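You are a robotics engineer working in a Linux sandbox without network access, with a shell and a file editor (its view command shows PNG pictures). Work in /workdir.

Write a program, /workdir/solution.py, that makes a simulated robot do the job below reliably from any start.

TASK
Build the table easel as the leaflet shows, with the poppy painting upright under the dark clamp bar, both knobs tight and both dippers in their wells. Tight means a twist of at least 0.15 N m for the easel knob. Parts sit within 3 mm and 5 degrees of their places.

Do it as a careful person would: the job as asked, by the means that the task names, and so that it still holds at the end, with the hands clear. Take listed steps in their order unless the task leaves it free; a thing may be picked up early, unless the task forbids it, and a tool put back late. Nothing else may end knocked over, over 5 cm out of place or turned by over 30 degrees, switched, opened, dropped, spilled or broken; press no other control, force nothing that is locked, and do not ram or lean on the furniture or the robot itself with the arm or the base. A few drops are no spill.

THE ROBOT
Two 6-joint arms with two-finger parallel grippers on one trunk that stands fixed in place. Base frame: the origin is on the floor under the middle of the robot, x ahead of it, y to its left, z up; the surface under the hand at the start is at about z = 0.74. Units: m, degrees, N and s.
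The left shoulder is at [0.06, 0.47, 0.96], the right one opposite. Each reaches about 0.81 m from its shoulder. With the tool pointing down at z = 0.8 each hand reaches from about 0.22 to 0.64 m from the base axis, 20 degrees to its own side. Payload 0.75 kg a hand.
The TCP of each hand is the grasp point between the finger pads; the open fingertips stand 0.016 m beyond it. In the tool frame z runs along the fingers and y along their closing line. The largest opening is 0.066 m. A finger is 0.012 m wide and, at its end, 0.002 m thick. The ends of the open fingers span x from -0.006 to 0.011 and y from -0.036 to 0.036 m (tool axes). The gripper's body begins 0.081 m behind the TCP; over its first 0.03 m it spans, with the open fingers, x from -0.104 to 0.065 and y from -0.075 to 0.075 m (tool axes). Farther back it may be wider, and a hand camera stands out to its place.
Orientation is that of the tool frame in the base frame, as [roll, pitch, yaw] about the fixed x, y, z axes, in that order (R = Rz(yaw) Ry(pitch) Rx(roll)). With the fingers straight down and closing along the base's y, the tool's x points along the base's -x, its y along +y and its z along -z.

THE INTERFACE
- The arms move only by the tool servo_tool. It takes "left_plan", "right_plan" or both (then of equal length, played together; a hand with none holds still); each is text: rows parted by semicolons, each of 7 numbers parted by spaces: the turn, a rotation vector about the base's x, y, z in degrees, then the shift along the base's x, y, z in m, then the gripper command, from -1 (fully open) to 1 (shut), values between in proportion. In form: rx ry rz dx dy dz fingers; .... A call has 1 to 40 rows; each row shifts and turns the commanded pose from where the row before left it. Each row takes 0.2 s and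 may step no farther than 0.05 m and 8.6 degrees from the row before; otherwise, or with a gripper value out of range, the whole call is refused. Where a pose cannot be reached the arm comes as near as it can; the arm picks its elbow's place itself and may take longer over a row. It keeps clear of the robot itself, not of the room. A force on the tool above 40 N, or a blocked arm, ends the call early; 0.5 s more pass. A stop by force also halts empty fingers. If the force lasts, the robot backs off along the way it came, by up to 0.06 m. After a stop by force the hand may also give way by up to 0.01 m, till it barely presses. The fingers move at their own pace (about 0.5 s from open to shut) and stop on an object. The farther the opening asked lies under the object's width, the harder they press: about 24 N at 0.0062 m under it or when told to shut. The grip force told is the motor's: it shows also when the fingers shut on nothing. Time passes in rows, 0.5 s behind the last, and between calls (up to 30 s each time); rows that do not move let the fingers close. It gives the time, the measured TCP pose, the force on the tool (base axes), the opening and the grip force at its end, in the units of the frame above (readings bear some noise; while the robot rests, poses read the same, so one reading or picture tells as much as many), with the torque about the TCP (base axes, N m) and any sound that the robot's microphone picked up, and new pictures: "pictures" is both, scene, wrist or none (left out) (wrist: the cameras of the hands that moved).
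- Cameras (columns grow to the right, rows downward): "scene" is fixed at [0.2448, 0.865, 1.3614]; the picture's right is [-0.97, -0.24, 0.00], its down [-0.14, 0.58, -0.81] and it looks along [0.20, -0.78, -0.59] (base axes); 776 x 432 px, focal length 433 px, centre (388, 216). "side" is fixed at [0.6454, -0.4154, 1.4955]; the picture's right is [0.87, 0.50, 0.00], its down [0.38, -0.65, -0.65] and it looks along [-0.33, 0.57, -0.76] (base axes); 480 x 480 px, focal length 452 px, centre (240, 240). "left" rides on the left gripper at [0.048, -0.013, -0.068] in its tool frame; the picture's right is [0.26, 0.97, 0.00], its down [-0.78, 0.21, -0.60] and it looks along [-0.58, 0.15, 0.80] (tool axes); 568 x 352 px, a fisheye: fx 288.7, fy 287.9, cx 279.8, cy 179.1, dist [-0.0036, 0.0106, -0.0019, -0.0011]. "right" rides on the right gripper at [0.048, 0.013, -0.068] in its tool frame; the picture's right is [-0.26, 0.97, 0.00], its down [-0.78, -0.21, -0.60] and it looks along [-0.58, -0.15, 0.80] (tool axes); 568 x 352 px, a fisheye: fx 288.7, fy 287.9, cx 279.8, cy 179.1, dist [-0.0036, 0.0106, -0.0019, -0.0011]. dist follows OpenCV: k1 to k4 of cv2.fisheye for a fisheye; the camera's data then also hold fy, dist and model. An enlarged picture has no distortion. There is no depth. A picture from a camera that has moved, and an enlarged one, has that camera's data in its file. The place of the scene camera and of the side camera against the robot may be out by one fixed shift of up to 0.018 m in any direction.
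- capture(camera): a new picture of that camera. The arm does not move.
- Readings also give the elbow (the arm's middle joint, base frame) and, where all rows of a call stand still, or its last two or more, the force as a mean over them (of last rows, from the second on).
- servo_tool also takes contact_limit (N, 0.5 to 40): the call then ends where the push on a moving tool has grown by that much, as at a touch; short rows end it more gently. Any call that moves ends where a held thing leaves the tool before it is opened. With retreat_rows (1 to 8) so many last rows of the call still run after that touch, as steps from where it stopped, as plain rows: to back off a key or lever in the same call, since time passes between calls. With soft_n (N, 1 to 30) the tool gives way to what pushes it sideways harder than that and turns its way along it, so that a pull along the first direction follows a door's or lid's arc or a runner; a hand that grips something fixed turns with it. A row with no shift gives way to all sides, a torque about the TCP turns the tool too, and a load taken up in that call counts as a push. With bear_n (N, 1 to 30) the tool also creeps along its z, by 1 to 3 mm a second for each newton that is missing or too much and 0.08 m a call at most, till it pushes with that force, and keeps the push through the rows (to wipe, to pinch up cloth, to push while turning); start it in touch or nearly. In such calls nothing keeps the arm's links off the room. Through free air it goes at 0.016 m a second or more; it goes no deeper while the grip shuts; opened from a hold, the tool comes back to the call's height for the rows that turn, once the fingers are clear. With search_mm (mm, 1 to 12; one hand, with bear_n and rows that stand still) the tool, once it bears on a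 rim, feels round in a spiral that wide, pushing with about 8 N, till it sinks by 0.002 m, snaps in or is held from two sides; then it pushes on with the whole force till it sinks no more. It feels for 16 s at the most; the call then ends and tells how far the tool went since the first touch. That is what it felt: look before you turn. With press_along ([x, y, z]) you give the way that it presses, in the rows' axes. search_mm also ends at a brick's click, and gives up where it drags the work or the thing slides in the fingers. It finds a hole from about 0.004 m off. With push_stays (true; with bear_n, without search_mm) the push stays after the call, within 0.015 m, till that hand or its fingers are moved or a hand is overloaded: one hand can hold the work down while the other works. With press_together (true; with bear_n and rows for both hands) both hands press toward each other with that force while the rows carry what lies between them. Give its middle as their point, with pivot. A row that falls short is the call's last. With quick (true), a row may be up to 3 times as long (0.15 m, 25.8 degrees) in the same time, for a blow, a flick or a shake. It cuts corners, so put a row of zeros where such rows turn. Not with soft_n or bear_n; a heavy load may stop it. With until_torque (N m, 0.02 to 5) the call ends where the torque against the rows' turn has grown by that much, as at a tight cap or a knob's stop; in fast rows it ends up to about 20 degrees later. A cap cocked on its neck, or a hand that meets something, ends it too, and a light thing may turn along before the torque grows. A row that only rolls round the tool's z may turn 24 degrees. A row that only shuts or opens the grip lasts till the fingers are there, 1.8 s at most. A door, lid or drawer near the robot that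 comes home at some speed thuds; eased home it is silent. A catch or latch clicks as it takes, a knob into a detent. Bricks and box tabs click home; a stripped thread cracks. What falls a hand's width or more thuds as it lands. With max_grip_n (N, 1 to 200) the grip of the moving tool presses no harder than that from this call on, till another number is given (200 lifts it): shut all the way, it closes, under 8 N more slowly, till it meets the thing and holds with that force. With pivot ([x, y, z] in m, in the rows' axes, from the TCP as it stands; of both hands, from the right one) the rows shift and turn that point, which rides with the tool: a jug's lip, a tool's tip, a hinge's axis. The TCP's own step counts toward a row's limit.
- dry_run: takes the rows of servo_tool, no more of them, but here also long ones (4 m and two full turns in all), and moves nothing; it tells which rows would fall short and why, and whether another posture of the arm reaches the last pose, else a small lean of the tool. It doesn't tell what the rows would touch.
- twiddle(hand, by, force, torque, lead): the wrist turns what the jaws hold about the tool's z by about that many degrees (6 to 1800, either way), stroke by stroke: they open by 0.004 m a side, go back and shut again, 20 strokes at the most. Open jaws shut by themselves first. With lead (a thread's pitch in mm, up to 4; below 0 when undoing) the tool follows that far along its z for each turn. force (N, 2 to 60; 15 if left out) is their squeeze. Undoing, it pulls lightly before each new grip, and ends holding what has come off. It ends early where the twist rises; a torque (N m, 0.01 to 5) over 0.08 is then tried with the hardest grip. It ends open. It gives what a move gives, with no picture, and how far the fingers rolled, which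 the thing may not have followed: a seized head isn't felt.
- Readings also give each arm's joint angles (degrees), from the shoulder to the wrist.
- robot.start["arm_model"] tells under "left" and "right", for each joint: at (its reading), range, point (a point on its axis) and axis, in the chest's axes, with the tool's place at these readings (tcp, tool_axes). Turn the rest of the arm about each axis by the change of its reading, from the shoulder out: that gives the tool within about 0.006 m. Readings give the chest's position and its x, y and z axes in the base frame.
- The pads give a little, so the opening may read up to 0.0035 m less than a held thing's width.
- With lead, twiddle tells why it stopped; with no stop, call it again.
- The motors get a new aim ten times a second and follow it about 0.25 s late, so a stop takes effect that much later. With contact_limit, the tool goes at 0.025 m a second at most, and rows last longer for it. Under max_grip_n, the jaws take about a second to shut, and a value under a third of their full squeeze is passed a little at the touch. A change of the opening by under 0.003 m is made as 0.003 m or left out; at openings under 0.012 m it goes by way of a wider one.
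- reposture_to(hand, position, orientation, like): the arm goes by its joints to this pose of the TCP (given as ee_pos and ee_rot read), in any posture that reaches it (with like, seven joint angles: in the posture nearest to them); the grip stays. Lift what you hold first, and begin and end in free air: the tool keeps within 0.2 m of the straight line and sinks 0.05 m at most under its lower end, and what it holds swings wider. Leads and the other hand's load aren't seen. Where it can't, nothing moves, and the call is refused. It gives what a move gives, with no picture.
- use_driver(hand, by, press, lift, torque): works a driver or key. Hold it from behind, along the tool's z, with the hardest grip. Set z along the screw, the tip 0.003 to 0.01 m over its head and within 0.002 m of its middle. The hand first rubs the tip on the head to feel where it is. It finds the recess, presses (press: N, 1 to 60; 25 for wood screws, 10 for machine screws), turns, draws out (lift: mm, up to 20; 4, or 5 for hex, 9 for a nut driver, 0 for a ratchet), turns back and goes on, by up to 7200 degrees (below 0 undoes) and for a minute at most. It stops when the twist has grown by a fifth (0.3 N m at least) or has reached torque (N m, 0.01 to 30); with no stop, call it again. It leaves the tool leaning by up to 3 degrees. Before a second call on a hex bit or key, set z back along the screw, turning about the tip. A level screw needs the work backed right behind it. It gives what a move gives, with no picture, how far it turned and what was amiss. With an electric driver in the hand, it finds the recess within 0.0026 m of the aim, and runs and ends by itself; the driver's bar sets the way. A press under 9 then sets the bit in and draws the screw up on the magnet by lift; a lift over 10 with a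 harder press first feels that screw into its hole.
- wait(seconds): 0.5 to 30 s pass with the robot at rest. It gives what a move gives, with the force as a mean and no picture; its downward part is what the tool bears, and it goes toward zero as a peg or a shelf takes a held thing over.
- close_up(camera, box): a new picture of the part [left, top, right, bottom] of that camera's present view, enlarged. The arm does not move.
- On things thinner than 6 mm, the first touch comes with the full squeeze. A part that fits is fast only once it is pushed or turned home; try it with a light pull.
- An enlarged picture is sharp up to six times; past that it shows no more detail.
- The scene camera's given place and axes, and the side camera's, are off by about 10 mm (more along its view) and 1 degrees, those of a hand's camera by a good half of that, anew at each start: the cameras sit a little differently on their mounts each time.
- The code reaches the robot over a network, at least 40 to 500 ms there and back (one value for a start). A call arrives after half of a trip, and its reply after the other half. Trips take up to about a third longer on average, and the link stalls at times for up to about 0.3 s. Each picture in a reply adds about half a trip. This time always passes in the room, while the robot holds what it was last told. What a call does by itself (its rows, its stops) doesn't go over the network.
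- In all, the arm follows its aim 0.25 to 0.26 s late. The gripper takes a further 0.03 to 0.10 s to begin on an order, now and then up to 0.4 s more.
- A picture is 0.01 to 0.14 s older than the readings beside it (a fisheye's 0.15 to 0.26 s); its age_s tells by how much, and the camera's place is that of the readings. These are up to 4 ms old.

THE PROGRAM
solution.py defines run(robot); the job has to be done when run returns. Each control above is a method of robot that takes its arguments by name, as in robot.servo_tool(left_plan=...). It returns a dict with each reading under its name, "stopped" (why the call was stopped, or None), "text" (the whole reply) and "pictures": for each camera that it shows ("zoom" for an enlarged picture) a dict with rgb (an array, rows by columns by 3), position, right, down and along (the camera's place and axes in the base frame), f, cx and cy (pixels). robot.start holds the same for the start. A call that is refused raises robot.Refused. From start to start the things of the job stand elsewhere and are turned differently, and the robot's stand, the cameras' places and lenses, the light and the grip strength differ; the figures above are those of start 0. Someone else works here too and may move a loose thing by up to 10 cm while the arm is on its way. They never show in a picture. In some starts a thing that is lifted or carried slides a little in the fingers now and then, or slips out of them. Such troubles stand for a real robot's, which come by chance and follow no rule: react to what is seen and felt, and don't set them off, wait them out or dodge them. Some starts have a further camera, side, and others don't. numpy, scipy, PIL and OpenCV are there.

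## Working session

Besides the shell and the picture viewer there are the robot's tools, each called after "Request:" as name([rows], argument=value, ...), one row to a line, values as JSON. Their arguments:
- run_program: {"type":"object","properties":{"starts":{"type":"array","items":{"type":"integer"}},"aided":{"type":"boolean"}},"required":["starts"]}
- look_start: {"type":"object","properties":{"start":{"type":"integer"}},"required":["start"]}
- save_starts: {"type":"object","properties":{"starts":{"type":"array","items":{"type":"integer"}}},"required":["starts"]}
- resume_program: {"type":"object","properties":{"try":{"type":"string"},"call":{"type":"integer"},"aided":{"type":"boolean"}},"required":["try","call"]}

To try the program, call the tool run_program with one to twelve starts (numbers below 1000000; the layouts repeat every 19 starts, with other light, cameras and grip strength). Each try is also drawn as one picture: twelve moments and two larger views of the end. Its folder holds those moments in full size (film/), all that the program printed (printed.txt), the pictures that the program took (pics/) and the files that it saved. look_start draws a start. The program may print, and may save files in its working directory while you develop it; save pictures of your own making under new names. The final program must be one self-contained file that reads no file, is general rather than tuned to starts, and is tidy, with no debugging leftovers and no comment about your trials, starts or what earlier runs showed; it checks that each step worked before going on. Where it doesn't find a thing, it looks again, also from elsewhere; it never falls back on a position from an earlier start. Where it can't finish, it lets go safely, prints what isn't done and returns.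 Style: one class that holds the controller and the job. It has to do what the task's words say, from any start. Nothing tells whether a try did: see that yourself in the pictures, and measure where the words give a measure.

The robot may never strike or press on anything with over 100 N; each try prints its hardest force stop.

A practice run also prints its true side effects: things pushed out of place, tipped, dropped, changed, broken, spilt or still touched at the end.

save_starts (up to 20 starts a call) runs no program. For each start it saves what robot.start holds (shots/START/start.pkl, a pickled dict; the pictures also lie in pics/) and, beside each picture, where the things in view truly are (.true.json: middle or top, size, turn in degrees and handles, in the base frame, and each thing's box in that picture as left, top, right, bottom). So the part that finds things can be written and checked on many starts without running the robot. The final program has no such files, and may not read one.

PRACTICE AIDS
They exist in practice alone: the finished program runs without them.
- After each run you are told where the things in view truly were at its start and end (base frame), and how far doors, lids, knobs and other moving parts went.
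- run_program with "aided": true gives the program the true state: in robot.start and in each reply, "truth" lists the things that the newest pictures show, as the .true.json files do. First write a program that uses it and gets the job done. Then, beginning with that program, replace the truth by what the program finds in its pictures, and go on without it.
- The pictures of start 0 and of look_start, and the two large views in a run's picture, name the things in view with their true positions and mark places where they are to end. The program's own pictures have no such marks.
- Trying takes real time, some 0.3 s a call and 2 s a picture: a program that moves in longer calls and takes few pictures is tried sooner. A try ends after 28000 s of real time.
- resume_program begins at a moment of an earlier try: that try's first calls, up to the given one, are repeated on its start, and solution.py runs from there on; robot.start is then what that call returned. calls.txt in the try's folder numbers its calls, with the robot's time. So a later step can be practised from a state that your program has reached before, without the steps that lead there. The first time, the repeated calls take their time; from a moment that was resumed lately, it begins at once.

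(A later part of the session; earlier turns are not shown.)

```bash
cd /workdir && cat src/90_job.py
```

```text
    # ------------------------------------------------------------ the steps

    def tidy(self, name):
        """Stands a small part that lies askew, or where the easel is to be built, upright on a board."""
        part = PARTS[self.frames[name].kind]
        room = self.room_for('left', self.runs(part.poses), part.widths + GAP, FLOOR)
        puts = dict.fromkeys(HANDS, self.merit(1, room) - part.costs)
        require(name not in self.lost, f'the {name} was not found')
        for _ in range(3):
            if self.frames[name].parent == 'table':
                T = inverse(self.bench()) @ self.place(name)
                stray = T[2, 2] < .97 or T[2, 3] < BOARD_TOP / 2 and abs(T[0, 3]) < 150
                plan = stray and self.plan_detour(self.ways_to_take([name], puts)[1], self.plan_relay, 0, puts)
                if not plan:
                    return
                self.pick_up(plan)
            hand = self.frames[name].parent
            relay = self.plan_relay(hand, name, self.relative(hand, name), self.arms[hand].width, puts)
            require(relay, f'there is no place to stand the {name}')
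            self.set_down(hand, relay.place)

    def sites(self):
        """Poses for the base between the boards, as near to the robot as the table allows."""
        front = np.concatenate([self.solids(board) for board in BOARDS])[..., 0].min()
        ahead, aside, yaw = grid([-28, -5, 20, 45, 70], np.arange(-48, 49, 12), np.arange(0, 360, 15))
        sites = shift(0, self.bench()[1, 3] + aside, self.place('table')[2, 3]) @ turn(Z, yaw)
        sites = shift(front + ahead - carried(sites, MODELS['base'].solids)[..., 0].min((1, 2))) @ sites
        return sites[self.vacant(sites)]

    def vacant(self, sites):
        return clearance(carried(sites @ shift(z=12), MODELS['base'].solids), self.scenery(['base'])) > 9

    def order(self):
        """The seats in the leaflet's order. Of a pair, the one farther from the hand that is likely to come is first."""
        for kind, seats in SEATS.items():
            away = (self.place('base') @ seats)[:, :3, 3] - SHOULDER['right' if kind == 'dipper' else 'left'][:3, 3]
            yield from ((kind, seats[index]) for index in np.argsort(-np.linalg.norm(away, axis=1)))

    def rehearse(self, site, to_beat):
        """Plans the whole build with the base at a site, on a copy of the belief and with room to spare, and gives its merit."""
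        real, total = (self.frames, self.covariance, self.keep_out), 0.
        self.frames, self.covariance = {name: Record(**vars(frame)) for name, frame in real[0].items()}, real[1].copy()
        self.keep_out = np.r_[self.keep_out, FURNITURE[:1] + [6, 0, 16]]
        self.add('base', 'table', inverse(self.place('table')) @ site, NUDGED)
        for kind, seat in self.order():
            names = self.named(kind, ['table'])
            plan = self.plan_fetch(names, site @ seat)
            name, total = (plan.name, total + plan.merit - 3) if plan else (names[0], total - 20)
            self.seat_part(name, seat)
            if kind == 'knob':
                strokes = self.plan_strokes(name, site @ seat)
                total += min(strokes.merit + .5, 0) if strokes else -20
            if total < to_beat:
                break
        self.frames, self.covariance, self.keep_out = real
        return total

    def plan_carrying(self, site):
        """How the base is best taken up to be stood at a site, or None."""
        part, fixed = PARTS['base'], self.scenery(['base'])
        merits = np.array([self.rate_taking(hand, 'base')[0, 0] - part.costs
                           + self.rate(hand, self.runs(site @ part.poses, LIFT * Z), part.widths + GAP, fixed) for hand in HANDS])
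        k, g = np.unravel_index(np.argmax(merits), merits.shape)
        if merits[k, g] > -np.inf and self.vacant(site[None])[0]:
            return Record(name='base', hand=HANDS[k], skew=0, grip=part.poses[g], width=part.widths[g], merit=merits[k, g])

    def choose_site(self):
        """Where the arms can work on the easel best. More sites are tried while none allows every step."""
        sites, tried = self.sites(), []
        best, chosen = self.rehearse(self.place('base'), -60) + 1, self.place('base')
        for spacing, site in product((20, 5), sites[np.argsort(-self.rate_sites(sites))]):
            wanted = 14 if best > -18 else 600 / spacing
            if len(tried) < wanted and all(np.linalg.norm(step_between(site, other)) > spacing for other in tried):
                carrying = self.plan_carrying(site)
                if carrying:
                    tried.append(site)
                    merit = self.rehearse(site, best) + (carrying.merit - 3) / 3
                    best, chosen = (merit, site) if merit > best else (best, chosen)
        return chosen

    def place_base(self):
        """Stands the base at the best site."""
        def arrived():
            return np.all(np.abs(untwist(inverse(self.site) @ self.place('base'))) < [4, 4, 5, 15, 15, 8])

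        require(not self.lost, f'not found: {", ".join(self.lost)}')
        if not self.named('base', HANDS):
            if self.site is None or not arrived() and not self.plan_carrying(self.site):
                self.site = self.choose_site()
            if arrived():
                return
            self.pick_up(self.plan_carrying(self.site))
        self.set_down(self.frames['base'].parent, self.site)
        require(arrived(), 'the base does not stand at its site')

    def fit(self, kind, seat):
        """Puts a part into one of its seats, going on from wherever an earlier attempt has left it."""
        name = next((name for name in self.named(kind, ['base', 'mast']) if np.linalg.norm(self.error_at(name, seat)[3:5]) < 30), None)
        if name is None:
            hand, name = self.bring(kind, seat)
            self.insert(hand, name, seat)
        if kind == 'knob':
            self.tighten(name, seat)
        if not self.check_seated(name, seat):
            if kind != 'knob':
                self.refit(name, seat)
            require(False, f'the {name} did not sit right')

    def clear(self, hand):
        """Lays down whatever the hand still holds, as flat as the grip allows, and parks the hand."""
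        arm = self.arms[hand]
        if arm.load:
            lying = turn(X, 90) if arm.load == 'painting' else LOOKS[self.frames[arm.load].kind].rests[0]
            for slant in (0, 15, 30, 45, 60):
                tilts = turn(X, slant) @ turn(Z, AROUND) @ lying
                places, eases = self.plan_standing(hand, arm.load, self.relative(hand, arm.load), arm.width, tilts, 2000)
                if len(places):
                    break
            require(len(places), f'there is no free place for the {arm.load}')
            self.set_down(hand, places[np.argmax(eases)])
        require(self.park(hand), f'the {hand} arm found no clear way back')

    def persist(self, step, *arguments, attempts=8):
        """Tries a step till it works, and looks the table over after each setback."""
        for attempt in range(attempts):
            try:
                if attempt and step not in (self.survey, self.clear):
                    self.review()
                step(*arguments)
                return True
            except (RuntimeError, self.robot.Refused) as setback:
                print('Setback:', setback)
        return False

    def steps(self):
        yield 'finding the parts', self.survey, ()
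        for name in SOUGHT[-4:]:
            yield f'clearing the {name} away', self.tidy, (name,)
        yield 'standing the base', self.place_base, ()
        for kind, seat in list(self.order()):
            yield f'fitting the {kind}', self.fit, (kind, seat)

    def build(self):
        undone = next((what for what, step, arguments in self.steps() if not self.persist(step, *arguments)), None)
        for hand in HANDS:
            self.persist(self.clear, hand, attempts=3)
        print(f'Not done: {undone}, and the steps after it.' if undone else 'The easel is built.')


def run(robot):
    EaselBuilder(robot).build()
```

```bash
cd /workdir && cat src/10_geometry.py src/35_parts.py src/40_head.py
```

```text
"""Builds the table easel: posts, ledge, painting, clamp bar, head rail, knobs and dippers.

Lengths are in millimetres and angles in degrees; a pose is a 4 x 4 matrix. A Kalman filter holds
the poses of the parts and the errors of the arms and cameras. It is fed by laying the edges of the
parts' models on those in the pictures. Grips and paths are planned against the same models.
"""
from collections import defaultdict
from itertools import islice, product
from types import SimpleNamespace as Record

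import cv2
import numpy as np
from scipy.ndimage import gaussian_filter1d
from scipy.spatial.transform import Rotation

DEG = np.pi / 180
X, Y, Z = np.eye(3)


# ---------------------------------------------------------------- poses

def unit(v):
    return v / (np.linalg.norm(v, axis=-1, keepdims=True) + 1e-12)


def pose(rotation, place):
    T = np.zeros(np.broadcast_shapes(np.shape(rotation)[:-2], np.shape(place)[:-1]) + (4, 4))
    T[..., :3, :3], T[..., :3, 3], T[..., 3, 3] = rotation, place, 1
    return T


def shift(x=0., y=0., z=0.):
    return pose(np.eye(3), np.stack(np.broadcast_arrays(x, y, z), -1))


def turn(axis, degrees):
    angle = np.asarray(degrees)[..., None, None] * DEG
    K = np.cross(np.eye(3), axis)
    return pose(np.eye(3) + np.sin(angle) * K + (1 - np.cos(angle)) * (K @ K), np.zeros(3))


def turned(rotation_vectors):
    return pose(Rotation.from_rotvec(rotation_vectors, degrees=True).as_matrix(), np.zeros(3))


def inverse(T):
    back = np.swapaxes(T[..., :3, :3], -1, -2)
    return pose(back, -(back @ T[..., :3, 3:])[..., 0])


def apply(T, points):
    return np.asarray(points) @ np.swapaxes(T[..., :3, :3], -1, -2) + (T[..., None, :3, 3] if T.ndim > 2 else T[:3, 3])


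def twist(change):
    """The pose for a rotation vector (degrees) and a shift."""
    return pose(cv2.Rodrigues(np.asarray(change[:3], float) * DEG)[0], change[3:])


def untwist(T):
    return np.r_[Rotation.from_matrix(T[:3, :3]).as_rotvec(degrees=True), T[:3, 3]]


def step_between(A, B):
    """The turn and the shift, in base axes, that lead from pose A to pose B."""
    return untwist(pose(B[:3, :3] @ A[:3, :3].T, B[:3, 3] - A[:3, 3]))


def blend(A, B, share):
    step = step_between(A, B) * share
    return pose(twist(step)[:3, :3] @ A[:3, :3], A[:3, 3] + step[3:])


def adjoint(T):
    """Takes a small twist from the frame T into the frame that T is given in."""
    R = T[:3, :3]
    return np.block([[R, np.zeros((3, 3))], [np.cross(np.eye(3), T[:3, 3]) @ R * DEG, R]])


def spread(turning=0., shifting=0., pivot=(0, 0, 0)):
    """The covariance of a pose that may be off by so much about and along its axes."""
    A = adjoint(shift(*pivot))
    return A @ np.diag(np.r_[np.broadcast_to(turning, 3), np.broadcast_to(shifting, 3)] ** 2.) @ A.T


def heading(direction):
    return np.arctan2(direction[..., 1], direction[..., 0]) / DEG


def wrap(degrees):
    return (degrees + 180) % 360 - 180


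def grid(*axes):
    return [a.ravel() for a in np.meshgrid(*axes, indexing='ij')]


# ---------------------------------------------------------------- arms

HANDS = ('left', 'right')
OTHER = {'left': 'right', 'right': 'left'}
SENSE = {'left': np.array([-1, 1, 1, -1, 1, -1]), 'right': np.ones(6)}
SHOULDER = {'left': shift(60, 470, 960), 'right': shift(60, -470, 960)}
ELBOW_OFFSET, UPPER_ARM, FOREARM, HAND_LENGTH = 60., 300., 300., 199.7
JOINT_LOW = np.array([-90, -70, 20, -171, 12, -171])
JOINT_HIGH = np.array([90, 66, 150, 171, 122, 171])
PARKED = np.array([5., -25, 95, 0, 90, 0])
FULL_OPENING = 66.


def links(hand, q):
    """The poses, from the shoulder, of the upper arm, the forearm, the wrist and the tool."""
    q = np.moveaxis(q * SENSE[hand], -1, 0)
    upper = turn(Z, q[0]) @ turn(Y, q[1])
    fore = upper @ shift(ELBOW_OFFSET, 0, UPPER_ARM) @ turn(Y, q[2])
    wrist = fore @ shift(z=FOREARM) @ turn(Z, q[3]) @ turn(Y, q[4])
    return upper, fore, wrist, wrist @ turn(Z, q[5]) @ shift(z=HAND_LENGTH)


def joint_twists(hand, q):
    """Columns: the twist, in the shoulder's frame, for one degree of each joint."""
    upper, fore, wrist, _ = links(hand, q)
    axes = np.array([Z, upper[:3, 1], fore[:3, 1], fore[:3, 2], wrist[:3, 1], wrist[:3, 2]]) * SENSE[hand][:, None]
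    points = np.array([link[:3, 3] for link in (upper, upper, fore, wrist, wrist, wrist)])
    return np.c_[axes, np.cross(points, axes) * DEG].T


def solve_arm(hand, T):
    """The joint angles for tool poses given from the shoulder, and how far the arm stays from being stretched."""
    wrist = T[..., :3, 3] - HAND_LENGTH * T[..., :3, 2]
    upper, distance = np.hypot(ELBOW_OFFSET, UPPER_ARM), np.linalg.norm(wrist, axis=-1)
    bend = np.arccos(np.clip((distance ** 2 - upper ** 2 - FOREARM ** 2) / (2 * upper * FOREARM), -1, 1))
    pitch = np.arccos(wrist[..., 2] / distance) - np.arctan2(FOREARM * np.sin(bend), upper + FOREARM * np.cos(bend))
    crook = np.arctan2(ELBOW_OFFSET, UPPER_ARM)
    W = turn(Y, -(pitch + bend) / DEG) @ turn(Z, -heading(wrist)) @ T
    q = np.stack([heading(wrist) * DEG, pitch - crook, bend + crook, np.arctan2(W[..., 1, 2], W[..., 0, 2]),
                  np.arccos(np.clip(W[..., 2, 2], -1, 1)), np.arctan2(W[..., 2, 1], -W[..., 2, 0])], -1)
    return q / DEG * SENSE[hand], upper + FOREARM - distance


def joint_room(q):
    """Degrees left before a joint meets its limit, the wrist straightens or the gripper meets the forearm."""
    folded = JOINT_HIGH[4] + 30 * np.minimum(np.cos(q[..., 5] * DEG), 0) - q[..., 4]
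    return np.minimum(np.minimum(q - JOINT_LOW, JOINT_HIGH - q).min(-1), folded)


def dead_band(hand, q):
    """How far the aim of each joint must lie from it before friction lets it move back, and forth."""
    reach = np.hypot(*links(hand, q)[2][:2, 3])
    return -np.array([.15, .7 + .0026 * reach, .7, .12, .35, .1]), np.array([.15, 0, .1, .12, .1, .1])


def read_pose(reply, hand):
    rotation = Rotation.from_euler('xyz', reply[hand + '_ee_rot'], degrees=True).as_matrix()
    return pose(rotation, np.multiply(reply[hand + '_ee_pos'], 1000))


def read_joints(reply, hand):
    """The joint angles of a reply, refined by its tool pose."""
    q = np.delete(np.array(reply[hand + '_joint angles'], float), 2)
    tool = links(hand, q)[3]
    weight = np.array([1, 1, 1, .5, .5, .5])
    J = adjoint(inverse(tool)) @ joint_twists(hand, q) * weight[:, None]
    miss = untwist(inverse(SHOULDER[hand] @ tool) @ read_pose(reply, hand)) * weight
    return q + np.linalg.solve(J.T @ J + np.eye(6), J.T @ miss)


# ---------------------------------------------------------------- how each part is held and where it goes

def pinches(width, cost, x=0., y=0., z=0., facing=(0, 180), tilt=0., depth=12., skew=0):
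    """Tool poses in a part's frame, for all combinations of the values. The fingertips reach depth past the
    point and close along the y axis, turned by facing about z; the tool leans by tilt about the closing line.
    Skew is the greatest angle by which the fingers may be out of square with the part as they take it up."""
    x, y, z, facing, tilt, depth = grid(*map(np.atleast_1d, (x, y, z, facing, tilt, depth)))
    poses = shift(x, y, z) @ turn(Z, facing) @ turn(Y, tilt) @ turn(X, 180) @ shift(-3, 0, depth - 16)
    return Record(poses=poses, widths=width + 0. * x, skews=skew + 0 * x, costs=cost(Record(x=x, z=z, tilt=abs(tilt))) + 0 * x)


def part(*grips, twins=(0,), entry=0., engaged=25., presses=(3, 6, 9)):
    """Twins are the turns about z that leave a part the same. Entry is the height over its seat at which it starts to
    go in; from engaged on it may be let go. Presses are the depths aimed for below the seat to get it home."""
    return Record(**{key: np.concatenate([getattr(g, key) for g in grips]) for key in ('poses', 'widths', 'skews', 'costs')},
                  twins=turn(Z, twins), entry=entry, engaged=engaged, presses=presses)


def skewed(degrees):
    return shift(z=10) @ turn(X, degrees) @ shift(z=-10)


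def tails(tools):
    """A point behind each tool pose, by which grips are told apart."""
    return tools[..., :3, 3] - 100 * tools[..., :3, 2]


AROUND = np.arange(24) * 15
LEANS = np.arange(-60, 61, 10)
SKEWS = (0, -10, 10, -16, 16, -22, 22)
STUD_START = POST_LENGTH - SOCKET_DEPTH
STUD_END = STUD_TIP - SOCKET_DEPTH
CLAMP_LEVEL = LEDGE_THICKNESS + PAINTING_HEIGHT

PARTS = {
    'base': part(pinches(32, lambda g: g.tilt / 100, x=[-POST_X, POST_X], y=-24, z=14, facing=[90, 270], tilt=LEANS, depth=8),
                 pinches(60.8, lambda g: g.tilt / 100, y=-74.6, z=14, tilt=LEANS, depth=8)),
    'post': part(pinches(16, lambda g: abs(g.z - 125) / 100, z=[100, 125, 150, 175], facing=0,
                         tilt=[sign * t for sign in (1, -1) for t in range(40, 121, 10)], depth=10),
                 twins=(0, 90, 180, 270), entry=SOCKET_DEPTH),
    'ledge': part(pinches(46.2, lambda g: abs(g.x) / 200, x=[-102, -92, -50, -25, 0, 25, 50, 92, 102], y=-6.9, z=8, tilt=LEANS, depth=8),
                  entry=STUD_END),
    'painting': part(pinches(4, lambda g: abs(g.x) / 150, x=np.arange(-45, 46, 15), z=140, tilt=LEANS, depth=10, skew=10),
                     pinches(4, lambda g: abs(g.x) / 150 + .3, x=np.arange(-40, 41, 20), z=147, tilt=LEANS, depth=6, skew=22),
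                     *(pinches(4, lambda g: .4, x=96 * side, z=[65, 90, 115], facing=facing, depth=7, skew=22,
                               tilt=np.arange(30, 111, 10) * side * (1 if facing == 0 else -1))
                       for side, facing in product((1, -1), (0, 180))),
                     entry=10, engaged=5, presses=(2,)),
    'clamp bar': part(pinches(40.2, lambda g: abs(g.x) / 200 + (g.z - 11) / 20, x=np.arange(-84, 85, 21), y=-3.9, z=[11, 17],
                              tilt=LEANS, depth=8, skew=22), entry=STUD_END - CLAMP_LEVEL),
    'head rail': part(pinches(24, lambda g: abs(g.x) / 200, x=np.arange(-80, 81, 20), z=8, facing=0, tilt=LEANS, depth=6),
                      twins=(0, 180), entry=STUD_END - STUD_START, engaged=14),
    'knob': part(pinches(27.6, lambda g: g.tilt / 80, z=15, facing=0, tilt=LEANS[2:-2], depth=11.5),
                 pinches(27.6, lambda g: .8, z=12, facing=0, tilt=[-90, -70, -50, -45, -40, 40, 45, 50, 70, 90], depth=6.5),
                 twins=AROUND, entry=STUD_END - STUD_START - HEAD_THICKNESS),
    'dipper': part(pinches(40, lambda g: g.tilt / 100, z=30, facing=0, tilt=LEANS, depth=9), twins=AROUND, entry=12, engaged=7, presses=(3, 6)),
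}
SEATS = {
    'post': MAST @ shift([POST_X, -POST_X], 0, -SOCKET_DEPTH),
    'ledge': MAST[None],
    'painting': MAST @ shift(0, [-11], LEDGE_THICKNESS),
    'clamp bar': MAST @ shift(z=[CLAMP_LEVEL]),
    'head rail': MAST @ shift(z=[STUD_START]),
    'knob': MAST @ shift([POST_X, -POST_X], 0, STUD_START + HEAD_THICKNESS),
    'dipper': WELLS,
}
HOSTS = {kind: 'base' if kind in ('post', 'dipper') else 'mast' for kind in SEATS}


# ---------------------------------------------------------------- the job

VIEW_NOISE = spread(.05, .1)
DRIFT = spread(.12, .4)
FITS = .6
MAST_PLAY = spread([.6, .4, .4], .2, MAST[:3, 3])
GRIP_POINT = (3, 0, 8)
SLIDE = spread([.7, 4, .7], [4, .2, 4], GRIP_POINT)
NUDGED, SHOVED = spread([0, 0, .8], [2, 2, 0]), spread([0, 0, 4], [10, 10, 0])
BACK_OFF, LIFT, HOVER, GAP = 50., 45., 18., 10.
TOLERANCE = np.array([5, 5, 5, 3, 3, 3])
HANDOVER_COST, RELAY_COST = 1.3, 2.5
THREAD_RISE, THREAD_TURN, FIRST_STROKE, TIGHT = 6., 2160., 60., .2
THREAD_START = shift(z=THREAD_RISE - 2)
FURNITURE = np.concatenate([bulk(-300, 172, -900, 900, 0, 858).solids, bulk(170, 1100, -1200, 900, 0, TABLE_HEIGHT).solids])
FLOOR = np.array(bulk(-400, 400, -400, 400, -20, 0).solids)
LOW_AIR = np.array(bulk(170, 1100, -900, 900, 0, TABLE_HEIGHT + 180).solids)
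SOUGHT = (*BOARDS, 'painting', 'ledge', 'clamp bar', 'post 1', 'post 2', 'head rail', 'dipper 1', 'dipper 2', 'knob 1', 'knob 2')


def require(condition, complaint):
    if not condition:
        raise RuntimeError(complaint)


class EaselBuilder:
    """Holds what is believed about the scene, the control of the arms and the steps of the job."""

    def __init__(self, robot):
        self.robot = robot
        self.random = np.random.default_rng(0)
        self.frames, self.covariance = {}, np.zeros((0, 0))
        self.lost, self.turned, self.tried = set(), {}, defaultdict(list)
        self.arms, self.lenses, self.tints = {}, dict(robot.start['pictures']), {}
        self.keep_out, self.areas, self.site = FURNITURE, None, None
        self.add('table', None, shift(z=TABLE_HEIGHT), spread([.1, .1, 0], [0, 0, 2]))
        for hand in HANDS:
            start = read_pose(robot.start, hand)
            read = read_joints(robot.start, hand)
            self.arms[hand] = Record(offsets=np.zeros(6), read=read, aim=read + dead_band(hand, read)[0], load=None,
                                     made_good=np.zeros(6), marks=None, skewed=None, width=0., opening=FULL_OPENING, asked=FULL_OPENING)
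            self.add(hand + ' shoulder', None, SHOULDER[hand], spread(.4, 5))
            self.add(hand + ' flange', hand + ' shoulder', np.eye(4), spread(1.2, 2.5))
            self.add(hand + ' drift', hand + ' flange', np.eye(4), DRIFT)
            self.add(hand, hand + ' drift', np.eye(4), spread(.3, 1), hand + ' palm')
            self.add(hand + ' camera', hand, inverse(start) @ camera_pose(self.lenses[hand]), spread(.5, 4))
            for finger_name in ('finger+', 'finger-'):
                self.add(f'{hand} {finger_name}', hand, np.eye(4), spread(0, [0, .2, 0]), finger_name)
        self.fixed_cameras = [name for name in self.lenses if name not in HANDS]
        for name in self.fixed_cameras:
            self.add(name + ' camera', None, camera_pose(self.lenses[name]), spread(.8, [12, 12, 18]))
        self.note(robot.start)
```

```bash
cd /workdir && cat src/65_planning.py src/67_survey.py
```

```text
    # ------------------------------------------------------------ planning grips

    def scenery(self, but=()):
        """Everything but the arms, their loads and the named things."""
        return self.obstacles([*but, *(name for hand in HANDS for name in self.own_frames(hand))])

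    def reach_for(self, hand, tools):
        """How easily the arm makes each run of tool poses (first axis): at most 1, and 0 if it can't."""
        q, margin = self.postures(hand, tools)
        return np.sqrt(np.clip(np.minimum(margin.min(0), 70 - np.abs(np.diff(q, axis=0)).max((0, -1))) / 40, 0, 1))

    def room_for(self, hand, tools, openings, fixed, wanted=True):
        """How freely the open gripper passes through each run of tool poses: at most 1, and 0 if it can't."""
        room, openings = np.zeros(tools.shape[1:-2]), np.minimum(openings, FULL_OPENING)
        for opening in np.unique(openings):
            chosen = np.broadcast_to(wanted & (openings == opening), room.shape).copy()
            room[chosen] = 1
            for run in tools:
                if chosen.any():
                    gaps = clearance(carried(run[chosen], self.hand_solids(hand, opening)), fixed, 7.)
                    room[chosen] = np.clip((gaps - 1.5) / 5.5, 0, room[chosen])
                    chosen &= room > 0
        return room

    @staticmethod
    def runs(tools, *lifts):
        """The poses that the tool passes as it comes to each of these, and as it moves on by each lift."""
        return np.array([tools @ shift(z=-BACK_OFF), tools @ shift(z=-BACK_OFF / 2), tools, *(shift(*lift) @ tools for lift in lifts)])

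    def seat_runs(self, kind, seat, grips):
        part = PARTS[kind]
        return self.runs(seat @ part.twins[:, None] @ grips, *np.outer([.25, .6, 1], (part.entry + HOVER) * seat[:3, 2]))

    @staticmethod
    def merit(reach, room):
        return np.where((reach > 0) & (room > 0), reach + room / 2, -np.inf)

    def rate(self, hand, tools, openings, fixed):
        """The merit of each run of tool poses: at most 1.5, and minus infinity if it can't be made."""
        reach = self.reach_for(hand, tools)
        room = self.room_for(hand, tools, openings, fixed, reach > 0)
        if room.any():
            forearms = self.arm_solids(hand, self.postures(hand, tools[::2, room > 0])[0])[:, :, -1].swapaxes(0, 1)
            room[room > 0] *= ramp(clearance(forearms, fixed), 10, 30)
        return self.merit(reach, room)

    def rate_taking(self, hand, name, gone=(), place=None):
        """The merit of each skew, twin and grip for taking a thing up. Ways that were tried before count less."""
        kind, place = self.frames[name].kind, self.place(name) if place is None else place
        part, fixed = PARTS[kind], np.r_[self.scenery([name, *gone]), carried(place, MODELS[kind].solids)]
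        tools = place @ part.twins[:, None] @ part.poses
        worn = sum(.6 * np.exp(-np.linalg.norm(tails(tools) - tail, axis=-1) / 50) for tail in self.tried[name, hand])
        merits = np.full((len(SKEWS),) + tools.shape[:2], -np.inf)
        for merit, skew in zip(merits, SKEWS):
            able = part.skews >= abs(skew)
            if able.any():
                runs = self.runs(tools[:, able] @ skewed(skew), LIFT * Z)
                merit[:, able] = self.rate(hand, runs, part.widths[able] + GAP + abs(skew) / 3, fixed) - abs(skew) / 40
        return merits - worn

    def strokes(self, hand, name, seat, grips):
        """How far the hand can turn a knob on its stud clockwise, starting from each twin with each grip."""
        part = PARTS['knob']
        tools = seat @ part.twins[:, None] @ grips
        q = self.postures(hand, tools)[0]
        usable = self.rate(hand, np.array([tools, shift(*THREAD_RISE * seat[:3, 2]) @ tools]), part.widths[0] + GAP, self.scenery([name])) > .9
        linked = usable & np.roll(usable, 1, 0) & (np.abs(q - np.roll(q, 1, 0)).max(-1) < 45)
        return AROUND[1] * np.cumprod([np.roll(linked, k, 0) for k in range(14)], 0).sum(0)

    def plan_strokes(self, name, seat):
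        """The hand, the grip and the angles with which a knob is best screwed down."""
        part, plans = PARTS['knob'], []
        for hand in HANDS:
            strokes = self.strokes(hand, name, seat, part.poses)
            middles = (AROUND[:, None] - strokes // 2) // AROUND[1] % len(AROUND)
            entries = self.rate(hand, self.runs(seat @ part.twins[:, None] @ part.poses), part.widths + GAP, self.scenery([name]))
            merit = np.take_along_axis(entries, middles, 0) / 3 - 2 * part.costs - 150 / np.maximum(strokes, 1)
            twin, grip = np.unravel_index(np.argmax(merit), merit.shape)
            plans.append(Record(hand=hand, grip=part.twins[twin] @ part.poses[grip], stroke=strokes[twin, grip], merit=merit[twin, grip],
                                middle=-((AROUND[twin] - AROUND[middles[twin, grip]]) % 360)))
        best = max(plans, key=lambda plan: plan.merit)
        return best if best.merit > -9 else None

    def rate_seating(self, hand, name, seat, grips, widths):
        """The merit of each twin and grip for bringing a thing down into a seat, given in the world."""
        kind = self.frames[name].kind
        seat = seat @ THREAD_START if kind == 'knob' else seat
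        merit = self.rate(hand, self.seat_runs(kind, seat, grips), widths + GAP, self.scenery([name]))
        if kind == 'knob':
            strokes = self.strokes(hand, name, seat, grips)
            return np.where(strokes >= FIRST_STROKE, merit - 40 / np.maximum(strokes, 1), -np.inf)
        return merit

    def rate_grips(self, hand, name, seat):
        part = PARTS[self.frames[name].kind]
        return self.rate_seating(hand, name, seat, part.poses, part.widths).max(0) - part.costs

    def rate_sites(self, sites):
        """The merit of building the rest with the base at each of these poses."""
        built = np.r_[MODELS['base'].solids, FLOOR]
        total, gone = np.zeros(len(sites)), []
        for kind, seats in SEATS.items():
            part, names, merits = PARTS[kind], self.named(kind, ['table']), []
            takes = [{hand: self.rate_taking(hand, name, gone).max((0, 1)) for hand in HANDS} for name in names]
            bodies = carried(seats, MODELS[kind].solids)
            for k, seat in enumerate(seats):
                tools, puts = self.seat_runs(kind, seat, part.poses), {}
                for hand in HANDS:
                    room = self.room_for(hand, tools, part.widths + GAP, np.concatenate([built, *np.delete(bodies, k, 0)]))
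                    reach = np.zeros((len(sites),) + room.shape)
                    reach[:, room > 0] = [self.reach_for(hand, site @ tools[[0, 2, -1]][:, room > 0]) for site in sites]
                    puts[hand] = np.sort(self.merit(reach, room), 1)[:, -6 if kind == 'knob' else -1] - part.costs
                merits.append([np.max([np.maximum(np.minimum(puts[hand], take[hand] + .3), puts[hand] - HANDOVER_COST * (
                    1 if len(part.twins) < 6 and take[OTHER[hand]].max() > -np.inf else 2.5)).max(1) for hand in HANDS], 0) for take in takes])
            merits = np.maximum(merits, -10)
            total += np.maximum(np.trace(merits), np.trace(merits[::-1]))
            built, gone = np.concatenate([built, *bodies]), gone + names
        return total

    def plan_handover(self, giver, name, grip, width, wanted):
        """Where the giver should hold out a thing and how the other hand should take it, best first.
        Wanted is the merit of each grip for what the taker has to do next."""
        taker, part, body = OTHER[giver], PARTS[self.frames[name].kind], MODELS[self.frames[name].kind].solids
        tools = self.runs(part.twins[:, None] @ part.poses)
        giving = np.concatenate([body, *carried(self.runs(grip), self.hand_solids(giver, min(width + GAP, FULL_OPENING)))])
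        room = self.room_for(taker, tools, part.widths + GAP, giving, wanted > -np.inf)
        twins, grips = np.nonzero(room > .6)
        count, fixed = 1500, self.scenery([name])
        tilts = self.random.uniform(0, 45, count) * self.random.integers(0, 2, count)
        places = (shift(*self.random.uniform([230, -260, 850], [540, 260, 1150], (count, 3)).T) @ turn(Z, self.random.uniform(0, 360, count))
                  @ turn(X, tilts) @ turn(Z, self.random.uniform(0, 360, count)) @ shift(*-body.mean((0, 1))))
        usable = np.flatnonzero(self.reach_for(giver, self.runs(places @ grip)) > .6)
        usable = usable[clearance(np.concatenate([carried(places[usable], giving), self.arm_solids(
            giver, self.postures(giver, places[usable] @ grip)[0])[:, 1:]], 1), fixed) > 25]
        if not len(usable) or not len(grips):
            return
        reach = self.reach_for(taker, places[usable, None] @ tools[::2, None, twins, grips])
        merit = np.where(reach > .6, reach / 2 + wanted[grips] - tilts[usable, None] / 90, -np.inf)
        for _ in range(40):
            m, g = np.unravel_index(np.argmax(merit), merit.shape)
            if merit[m, g] == -np.inf:
                return
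            place, run = places[usable[m]], places[usable[m]] @ tools[:, twins[g], grips[g]]
            arms = self.arm_solids(taker, self.postures(taker, run)[0])[:, 1:], self.arm_solids(giver, self.postures(giver, place @ grip)[0])
            hands = carried(run, self.hand_solids(taker, FULL_OPENING)), carried(place, giving)
            if min(clearance(hands[0], np.r_[fixed, arms[1]]).min(), clearance(arms[0], np.r_[fixed, arms[1], hands[1]]).min()) > 20:
                yield Record(name=name, hand=taker, skew=0, grip=tools[2, twins[g], grips[g]], width=part.widths[grips[g]],
                             place=place, merit=merit[m, g])
                merit[:, g] = -np.inf
            merit[m] = -np.inf

    def plan_passing(self, giver, name, grip, width, puts):
        """The next handover on the way to a grip that can seat the thing: to the other hand, or there and back."""
        taker, part = OTHER[giver], PARTS[self.frames[name].kind]
        plan = next(self.plan_handover(giver, name, grip, width, puts[taker]), None)
        if plan is None and puts[giver].max() > -np.inf:
            outward = np.linalg.norm(tails(part.poses) - tails(grip), axis=1) / 150 - part.costs
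            for there in islice(self.plan_handover(giver, name, grip, width, outward), 6):
                back = next(self.plan_handover(taker, name, there.grip, there.width, puts[giver]), None)
                if back:
                    there.merit = back.merit - HANDOVER_COST
                    return there
        return plan

    def plan_standing(self, hand, name, grip, width, tilts, count=400):
        """Free poses in which the hand can leave a thing, and their merits. Best is a board, far from other parts."""
        body, fixed = MODELS[self.frames[name].kind], self.scenery([name])
        stances = tilts[self.random.integers(len(tilts), size=count)] @ shift(*-body.middle)
        x, y, yaw = self.random.uniform([-1, -1, 0], [1, 1, 360], (count, 3)).T
        stances = shift(z=-carried(stances, body.solids)[..., 2].min((1, 2))) @ turn(Z, yaw) @ stances
        places = np.concatenate([self.place(board) @ shift(100 * x, 135 * y, BOARD_TOP) @ stances for board in BOARDS]
                                + [self.bench() @ shift(150 * x, 135 * y) @ stances])
        places = places[clearance(carried(shift(z=12) @ places, body.solids), fixed) > 9]
        eases = self.rate(hand, self.runs(shift(z=2.5) @ places @ grip, LIFT * Z), width + GAP, fixed)
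        places, eases = places[eases > .3], eases[eases > .3]
        parts = np.concatenate([self.solids(other) for other in self.things() if other != name and other not in BOARDS])
        aside = np.abs(apply(inverse(self.bench()), places[:, :3, 3])[:, 0])
        return places, eases + clearance(carried(places, body.solids), parts, 50.) / 50 + ramp(aside, 140, 200) - 2

    def plan_relay(self, giver, name, grip, width, puts):
        """Where to stand a thing so that it can be taken anew with a grip that can seat it."""
        kind = self.frames[name].kind
        part, rests, relays = PARTS[kind], LOOKS[kind].rests[:None if kind == 'knob' else 1], []
        places, eases = self.plan_standing(giver, name, grip, width, np.concatenate(rests[:, None] @ part.twins))
        if kind == 'painting' or not len(places):
            return None
        eases += places[:, 2, :3] @ rests[0, 2, :3] - 1
        places, eases = places[np.argsort(-eases)[:80]], -np.sort(-eases)[:80]
        tools = self.runs(places[:, None, None] @ part.twins[::len(part.twins) // 12 + 1, None] @ part.poses)[::2]
        hopes = eases + np.max([(self.merit(self.reach_for(hand, tools), 1) + puts[hand]).max((1, 2)) for hand in HANDS], 0)
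        for k in np.argsort(-hopes)[:6]:
            again = max((self.rate_taking(hand, name, place=places[k]) + puts[hand]).max() for hand in HANDS)
            relays.append(Record(place=places[k], merit=again + eases[k] - 2))
        best = max(relays, key=lambda relay: relay.merit)
        return best if best.merit > -np.inf else None

    def ways_to_take(self, names, puts):
        """The best way to take one of the things straight to its goal, and some easy ways that are unlike each other."""
        part, ways, unlike = PARTS[self.frames[names[0]].kind], [], []
        for name, hand in product(names, HANDS):
            takes = self.rate_taking(hand, name) + self.random.uniform(0, .1, len(part.costs))
            for g in np.flatnonzero(takes.max((0, 1)) > -np.inf):
                skew, twin = np.unravel_index(np.argmax(takes[..., g]), takes.shape[:2])
                ways.append(Record(name=name, hand=hand, skew=SKEWS[skew], grip=part.twins[twin] @ part.poses[g], width=part.widths[g],
                                   ease=takes[skew, twin, g] - part.costs[g] / 2, merit=takes[skew, twin, g] + puts[hand][g]))
        best = max(ways, key=lambda way: way.merit, default=None)
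        while ways and len(unlike) < 8:
            gaps = [min([200] + [np.linalg.norm(tails(way.grip) - tails(other.grip)) for other in unlike]) for way in ways]
            unlike.append(ways.pop(np.argmax([way.ease + gap / 200 for way, gap in zip(ways, gaps)])))
        return best, unlike

    def plan_detour(self, ways, detour, cost, puts):
        """The best of some ways to take a thing, where its grip has to be changed on the way, or None."""
        plans = [(way, detour(way.hand, way.name, way.grip, way.width, puts)) for way in ways]
        return max((Record(**{**vars(way), 'merit': way.ease + plan.merit - .5 - cost}) for way, plan in plans if plan),
                   key=lambda way: way.merit, default=None)

    def plan_fetch(self, names, seat):
        """Which of the things to take for a seat, with which hand and how."""
        puts = {hand: self.rate_grips(hand, names[0], seat) for hand in HANDS}
        best, ways = self.ways_to_take(names, puts)
        if best is None or max(merits.max() for merits in puts.values()) == -np.inf:
            return None
        for detour, cost, count in ((self.plan_passing, HANDOVER_COST, 8), (self.plan_relay, RELAY_COST, 4)):
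            if best.merit < 3 - 2 * cost:
                best = max(best, self.plan_detour(ways[:count], detour, cost, puts) or best, key=lambda way: way.merit)
        return best if best.merit > -np.inf else None

    # ------------------------------------------------------------ surveying

    def free_hands(self):
        return [hand for hand in HANDS if not self.arms[hand].load]

    def stand_aside(self, hand):
        """Parks an empty hand, wide open, where its arm hides least of the table from the fixed cameras."""
        points = np.transpose(grid(np.arange(280, 700, 40), np.arange(-450, 560, 40), [TABLE_HEIGHT + 20]))
        eyes = [self.place(camera + ' camera') for camera in self.fixed_cameras]
        mounts = np.concatenate([carried(eye, np.array(bulk(-40, 40, -40, 40, -60, 20).solids)) for eye in eyes])

        def hiding(q):
            solids = self.swept(hand, self.tool_at(hand, q[None]))
            return (sum(hidden(points, eye[:3, 3], solids).mean() for eye in eyes) + (clearance(solids[None], mounts)[0] < 20)
                    + np.abs(q - PARKED).sum() / 3000)

        postures = [np.r_[swing, fold, PARKED[3:]] for swing, fold in product((5, -25, -55), (PARKED[1:3], [-55, 115]))]
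        if any(self.park(hand, q) for q in sorted(postures, key=hiding)[:3]):
            self.set_fingers(hand, FULL_OPENING)

    def find_base(self):
        """Finds the base in one view, of a fixed camera or else of a hand. Gives the middles of the areas round it."""
        middle = np.transpose(grid([380, 480, 580], [-100, 50, 200], [TABLE_HEIGHT]))
        for cameras in (self.fixed_cameras, HANDS[:1], HANDS[1:], HANDS[:1]):
            views = []
            for camera in cameras:
                if camera not in HANDS or self.go_look(camera, [middle], distance=(330, 420), pitch=(135, 178), eagerness=0):
                    self.retain(self.snap(camera), views)
            finds = sorted(((self.seek([view], 'base', 'base'), view) for view in views), key=lambda find: -find[0].score)
            for found, view in finds:
                self.enter('base', 'base', found)
                if found.score > .48 and self.register(view, ['base']):
                    return self.place('base')[:3, 3] + [[-20, aside, 0] for aside in (270, 0, -270)]
                self.lost.add('base')
        require(False, 'the base was not found')

    def overlook(self):
        """The fixed cameras' views of each area, and the things that show in them but fit in none."""
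        views, shown, fitting = [], set(), set()
        area = np.transpose(grid([-200, -70, 70, 200], [-170, 0, 170], [0, 60]))
        for camera, middle in product(self.fixed_cameras, self.areas):
            view = self.snap(camera, middle + area)
            if view and not any(all(view.picture[key] == other.picture[key] for key in ('f', 'cx', 'cy')) for other in views):
                self.retain(view, views)
                fitting.update(self.register(view, self.things()))
                shown.update(name for name in self.things() if len(self.outline_in(view, name).uv) > 20)
        return views, shown - fitting

    def look_over(self, hand, views, names):
        """Adds two views of a hand's side of the table and of the named things there. Gives the things that fit in them."""
        near = [name for name in names if name in SOUGHT[2:] and (self.place(name)[1, 3] > self.areas[1, 1]) == (hand == 'left')]
        groups = [self.edge_points(hand + ' board'), self.edge_points('base')]
        groups += [np.concatenate([self.edge_points(name) for name in near])] * 2 if near else []
        sighted = set()
        for eagerness in (.5, -.3):
            if self.go_look(hand, groups, avoid=LOW_AIR, distance=(260, 380), pitch=(130, 178), eagerness=eagerness):
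                self.retain(self.snap(hand), views)
                fitting = self.register(views[-1], self.things())
                if not fitting and self.register(views[-1], [name for name in self.things() if name not in names]):
                    fitting = [name for name in self.things() if (self.align(views[-1], name) or 0) >= FITS]
                sighted.update(fitting)
                if not fitting:
                    views.pop()
        self.park(hand)
        return sighted

    def search(self, views, names):
        """Seeks things in the views, and adds views of the hands till each is also made out from close by."""
        sighted = set()
        for attempt in range(5):
            sighted -= {name for name in names if self.relocate(views, name)}
            names = [name for name in names if name not in sighted]
            for hand in self.free_hands() if names and attempt < 4 else ():
                sighted |= self.look_over(hand, views, names)
        self.lost.update(name for name in names if name in SOUGHT[2:])

    def bench(self):
        """The frame on the table between the boards: x along their row, y toward the back."""
        left, right = (self.place(board)[:3, 3] for board in BOARDS)
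        return shift(*(left + right) / 2) @ turn(Z, heading(right - left))

    def survey(self):
        """Measures the grippers in their own cameras and finds all things. The arms then keep out of the space
        behind and beside the boards, where the leaflet and other people's things are."""
        self.keep_out = np.r_[FURNITURE, LOW_AIR]
        for hand in HANDS:
            for opening in (FULL_OPENING, 40, 20):
                self.set_fingers(hand, opening)
                fingers = [hand + ' finger+', hand + ' finger-']
                view = self.snap(hand, np.concatenate([self.edge_points(name) for name in fingers]))
                for name in fingers:
                    self.align(view, name)
            self.stand_aside(hand)
        self.areas = self.find_base()
        self.add('mast', 'base', np.eye(4), MAST_PLAY)
        self.search(self.overlook()[0], SOUGHT)
        behind = carried(self.bench() @ shift(0, 180) @ turn(X, -25), np.array(bulk(-600, 600, 0, 50, 0, 290).solids))
        beside = [carried(self.place(board) @ shift(-275 * side), np.array(bulk(-130, 130, 0, 290, 0, 63).solids))
                  for board, side in BOARDS.items()]
        self.keep_out = np.concatenate([FURNITURE, behind, *beside])

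    def review(self):
        """Seeks anew whatever is lost or no longer shows where it was."""
        for hand in self.free_hands():
            self.stand_aside(hand)
        self.nudge_easel()
        views, missing = self.overlook()
        seats = {name: self.frames[name].T for name in self.lost if self.frames[name].parent != 'table'}
        self.search(views, [name for name in ('base', *SOUGHT)
                            if name in self.lost or name in missing and self.frames[name].parent == 'table'])
        for name in self.lost & set(seats):
            self.seat_part(name, seats[name])
```

```bash
cd /workdir && cat src/50_belief.py src/55_looking.py
```

```text
    # ------------------------------------------------------------ belief

    def add(self, name, parent, T, doubt, kind=None):
        """Enters a frame, or enters it anew, with an error that is independent of all others."""
        if name in self.frames:
            slot, kind = self.frames[name].slot, kind or self.frames[name].kind
        else:
            slot = slice(len(self.covariance), len(self.covariance) + 6)
            self.covariance = np.pad(self.covariance, (0, 6))
        self.frames[name] = Record(parent=parent, T=T, slot=slot, kind=kind)
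        self.covariance[slot] = self.covariance[:, slot] = 0
        self.covariance[slot, slot] = doubt

    def lineage(self, name):
        return [name] + self.lineage(self.frames[name].parent) if name else []

    def place(self, name):
        frame = self.frames[name]
        return self.place(frame.parent) @ frame.T if frame.parent else frame.T

    def relative(self, name, origin):
        return inverse(self.place(origin)) @ self.place(name)

    def joints(self, hand):
        return self.arms[hand].read + self.arms[hand].offsets

    def sensitivity(self, name, origin):
        """How the errors of all frames move one frame, in its own axes, against another."""
        J = np.zeros((6, len(self.covariance)))
        ours, theirs = set(self.lineage(name)), set(self.lineage(origin))
        for link in ours ^ theirs:
            frame = self.frames[link]
            if link.endswith('flange'):
                hand = link.split()[0]
                moves = adjoint(self.place(frame.parent)) @ joint_twists(hand, self.joints(hand))
            else:
                moves = adjoint(self.place(link))
            J[:, frame.slot] = moves if link in ours else -moves
        return adjoint(inverse(self.place(name))) @ J

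    def doubt(self, name, origin):
        J = self.sensitivity(name, origin)
        return J @ self.covariance @ J.T

    def blur(self, name, origin):
        """How far (one standard deviation) a corner of the thing may be from where it is believed to be."""
        corners = MODELS[self.frames[name].kind].solids.reshape(-1, 1, 3)
        J = np.concatenate([np.cross(np.eye(3), corners) * DEG, np.eye(3) + 0 * corners], 1)
        return np.sqrt(np.einsum('nik,ij,njk->n', J, self.doubt(name, origin), J).max())

    def loosen(self, name, doubt):
        slot = self.frames[name].slot
        self.covariance[slot, slot] += doubt

    def attach(self, name, parent, doubt):
        """From now on the frame moves with another parent."""
        frame, J = self.frames[name], self.sensitivity(name, parent)
        frame.T, frame.parent = self.relative(name, parent), parent
        self.covariance[frame.slot] = J @ self.covariance
        self.covariance[:, frame.slot] = self.covariance @ J.T
        self.loosen(name, doubt)

    def relabel(self, name, twin):
        """Turns the frame of a thing into that of one of its twins."""
        frame, A = self.frames[name], adjoint(inverse(twin))
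        frame.T = frame.T @ twin
        self.covariance[frame.slot] = A @ self.covariance[frame.slot]
        self.covariance[:, frame.slot] = self.covariance[:, frame.slot] @ A.T

    def remember(self):
        return (self.covariance.copy(), {name: frame.T for name, frame in self.frames.items()},
                {hand: arm.offsets for hand, arm in self.arms.items()})

    def restore(self, memory, correction=None):
        """Goes back to a remembered belief, with or without a correction of its errors."""
        self.covariance, poses, offsets = memory[0].copy(), *memory[1:]
        correction = np.zeros(len(self.covariance)) if correction is None else correction
        for name, frame in self.frames.items():
            frame.T = poses[name] @ twist(correction[frame.slot])
        for hand, arm in self.arms.items():
            flange = self.frames[hand + ' flange']
            arm.offsets = offsets[hand] + correction[flange.slot]
            flange.T = links(hand, self.joints(hand))[3]

    def measure(self, name, origin, error, noise):
        """Takes in that a frame, seen from another, is off by this twist, give or take the noise."""
        J = self.sensitivity(name, origin)
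        gain = self.covariance @ J.T @ np.linalg.inv(J @ self.covariance @ J.T + noise)
        self.restore(self.remember(), gain @ error)
        self.covariance -= gain @ J @ self.covariance

    def note(self, reply):
        """Takes over the readings of a reply. What was known of a hand's drift fades as it moves."""
        self.reply = reply
        for hand, arm in self.arms.items():
            before, arm.read = arm.read, read_joints(reply, hand)
            arm.opening = reply[hand + '_gripper_width'] * 1000
            self.frames[hand + ' flange'].T = links(hand, self.joints(hand))[3]
            self.frames[hand + ' finger+'].T = shift(y=arm.opening / 2)
            self.frames[hand + ' finger-'].T = shift(y=-arm.opening / 2)
            drift, kept = self.frames[hand + ' drift'], np.exp(-np.abs(arm.read - before).max() / 40)
            drift.T = twist(untwist(drift.T) * kept)
            self.covariance[drift.slot] *= kept
            self.covariance[:, drift.slot] *= kept
            self.loosen(hand + ' drift', DRIFT * (1 - kept ** 2))
        return reply

    def things(self, on='table'):
        """The things at known places that stand on the table, or those of the easel."""
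        return [name for name, frame in self.frames.items() if frame.kind and on in self.lineage(name) and name not in self.lost]

    def named(self, kind, parents):
        return [name for name, frame in self.frames.items() if frame.kind == kind and frame.parent in parents and name not in self.lost]

    def solids(self, name):
        return carried(self.place(name), MODELS[self.frames[name].kind].solids)

    def arm_solids(self, hand, q):
        upper, fore = (self.place(hand + ' shoulder') @ T for T in links(hand, q)[:2])
        return np.concatenate([carried(upper, MODELS['upper arm'].solids), carried(fore, MODELS['forearm'].solids)], -3)

    def all_solids(self, but=()):
        things = [self.solids(name) for name, frame in self.frames.items() if frame.kind and name not in but]
        return np.concatenate(things + [self.arm_solids(hand, self.joints(hand)) for hand in HANDS if hand not in but])

    # ------------------------------------------------------------ seeing

    def view(self, camera, picture):
        if camera not in self.tints:
            self.tints[camera] = table_tint(self.lenses[camera])
        return Record(camera=camera, frame=camera + ' camera', picture=picture, tones=colours(picture) - self.tints[camera])

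    def outline_in(self, view, name, nudge=np.zeros(6)):
        body, back = MODELS[self.frames[name].kind], inverse(self.place(name) @ twist(nudge))
        blockers = np.concatenate([body.solids, carried(back, self.all_solids(but=[name]))])
        return outline(body, view.picture, back @ self.place(view.frame), blockers)

    def align(self, view, name, need=FITS):
        """Corrects the belief so that the thing's edges lie on those of the view, if enough of them can.
        Gives the share of its edge points that fit, or None if too few are in view."""
        memory, J = self.remember(), self.sensitivity(name, view.frame)
        root = np.linalg.cholesky(J @ self.covariance @ J.T + VIEW_NOISE)
        whiten = np.linalg.inv(root).T
        gain, guess, reach, share = self.covariance @ J.T @ whiten, np.zeros(6), None, None
        for stage in range(5):
            line = self.outline_in(view, name, VIEW_NOISE @ whiten @ guess)
            if len(line.uv) < 12:
                share = share and 0.
                break
            slopes, tries = line.slopes @ root, guess[None]
            if reach is None:
                reach = max(2.5 * np.percentile(np.linalg.norm(slopes, axis=1) / line.scale, 80), 2.5)
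                tries = np.r_[tries, self.random.normal(size=(int(min(4 * reach, 60)), 6))]
                need += .15 * ramp(reach, 6, 20)
            found = edges_across(view.tones, line, int(np.clip(reach * np.median(line.scale), 4, 120)))
            widths = np.geomspace(reach / (3 if stage else 5), max(reach / 10, .25), 9)
            guess, rest, fits = pull_onto_edges(slopes, line.scale, *found, guess, tries, widths)
            self.restore(memory, gain @ guess)
            share = fits.mean()
            if reach < 2:
                break
            reach = np.clip(reach / 3.5, 1.2, 25 / 2 ** stage)
        if share and share >= need and guess @ guess < 36:
            self.covariance -= gain @ (np.eye(6) - rest) @ gain.T
            return share
        self.restore(memory)
        return share and min(share, need - .01)


    def follow_up(self, view, name, doubt, carrier=None):
        """Aligns a thing. Unless it fits well, it is also sought as if it, or its carrier, had moved by about the doubt."""
        before = self.remember()
        near, after = self.align(view, name) or 0, self.remember()
        if near < .85:
            self.restore(before)
            self.loosen(carrier or name, doubt)
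            if (self.align(view, name) or 0) >= max(near + .1, .7):
                return True
            self.restore(after)
        return near >= FITS

    def edge_points(self, name, near=None, radius=np.inf):
        """Points just off the thing's edges, in the world."""
        samples = MODELS[self.frames[name].kind].samples
        points = apply(self.place(name), samples[:, :3] + .5 * (samples[:, 6:9] + samples[:, 9:12]))
        return points if near is None else points[np.linalg.norm(points - near, axis=1) < radius]

    def shown(self, camera, points, eye=None, solids=None):
        eye = self.place(camera + ' camera') if eye is None else eye
        solids = self.all_solids() if solids is None else solids
        return in_frame(self.lenses[camera], apply(inverse(eye), points)) & ~hidden(points, eye[:3, 3], solids)

    def snap(self, camera, points=None, border=15):
        """A picture, enlarged round the points if they fill only a part of it. None if they are not in view."""
        lens, box = self.lenses[camera], None
        if points is not None:
            seen = apply(inverse(self.place(camera + ' camera')), points[self.shown(camera, points)])
            if len(seen) < 8:
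                return None
            uv, size = pixels(lens, seen), np.array(lens['rgb'].shape[1::-1])
            half = np.maximum(np.ptp(uv, axis=0) / 2 + border * lens['f'] / np.linalg.norm(seen, axis=1).mean(), 30)
            middle = (uv.min(0) + uv.max(0)) / 2
            if (half / size).max() < .3:
                box = [int(side) for side in (*np.maximum(middle - half, 0), *np.minimum(middle + half, size))]
        self.note(self.robot.wait(seconds=.5))
        for hand in HANDS:
            self.check_hold(hand)
        reply = self.robot.close_up(camera=camera, box=box) if box else self.robot.capture(camera=camera)
        return self.view(camera, reply['pictures']['zoom' if box else camera])

    def sight(self, hand, name, doubt, carrier=None, view=None):
        """Follows a thing up in a hand's view and, if that leaves it in doubt, with the fixed cameras.
        The hand that holds the painting sees it edge on, which is too little to seek it by."""
        edge_on = self.arms[hand].load == name == 'painting'
        seen = self.follow_up(view or self.snap(hand), name, doubt * (not edge_on), carrier)
        for camera in self.fixed_cameras:
            if edge_on or not seen or self.blur(name, hand) > 8:
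                view = self.snap(camera, self.edge_points(name), 40)
                seen |= bool(view) and self.follow_up(view, name, doubt, carrier)
        return seen

    def find_lookout(self, hand, groups, across=None, avoid=None, distance=(200, 330), pitch=(100, 175), eagerness=1.):
        """A posture from which the hand's camera sees each group of points, at right angles to across if given."""
        points, count = np.concatenate(groups), 3000
        aims = turn(Z, self.random.uniform(0, 360, count)) @ turn(Y, self.random.uniform(*pitch, count))
        eyes = (shift(*(points.min(0) + points.max(0)) / 2) @ aims @ shift(z=-self.random.uniform(*distance, count))
                @ turn(Z, self.random.uniform(0, 360, count)) @ turn(X, self.random.uniform(-18, 5, count)))
        q, margin = self.postures(hand, eyes @ self.relative(hand, hand + ' camera'))
        cost = eagerness * np.abs(q - self.joints(hand)) @ [2, 2, 2, 1, 1, .5] / 600 + self.random.uniform(0, .1, count)
        if across is not None:
            cost += (eyes[:, :3, 2] @ across) ** 2
        best = [i for i in np.argsort(cost) if margin[i] > 10][:120]
        best = np.array(best, int)[self.room(hand, q[best], avoid=avoid) > 22][:40]
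        others, own = self.all_solids(but=self.own_frames(hand)), self.hand_solids(hand)
        for i in best:
            solids = np.concatenate([others, carried(eyes[i] @ self.relative(hand, hand + ' camera'), own)])
            cost[i] -= sum(np.sqrt(self.shown(hand, group[::1 + len(group) // 40], eyes[i], solids).mean())
                           for group in groups) * 3 / len(groups)
        return q[best[np.argsort(cost[best])]]

    def go_look(self, hand, groups, **wishes):
        return any(self.travel(hand, q) for q in self.find_lookout(hand, groups, **wishes)[:3])
```

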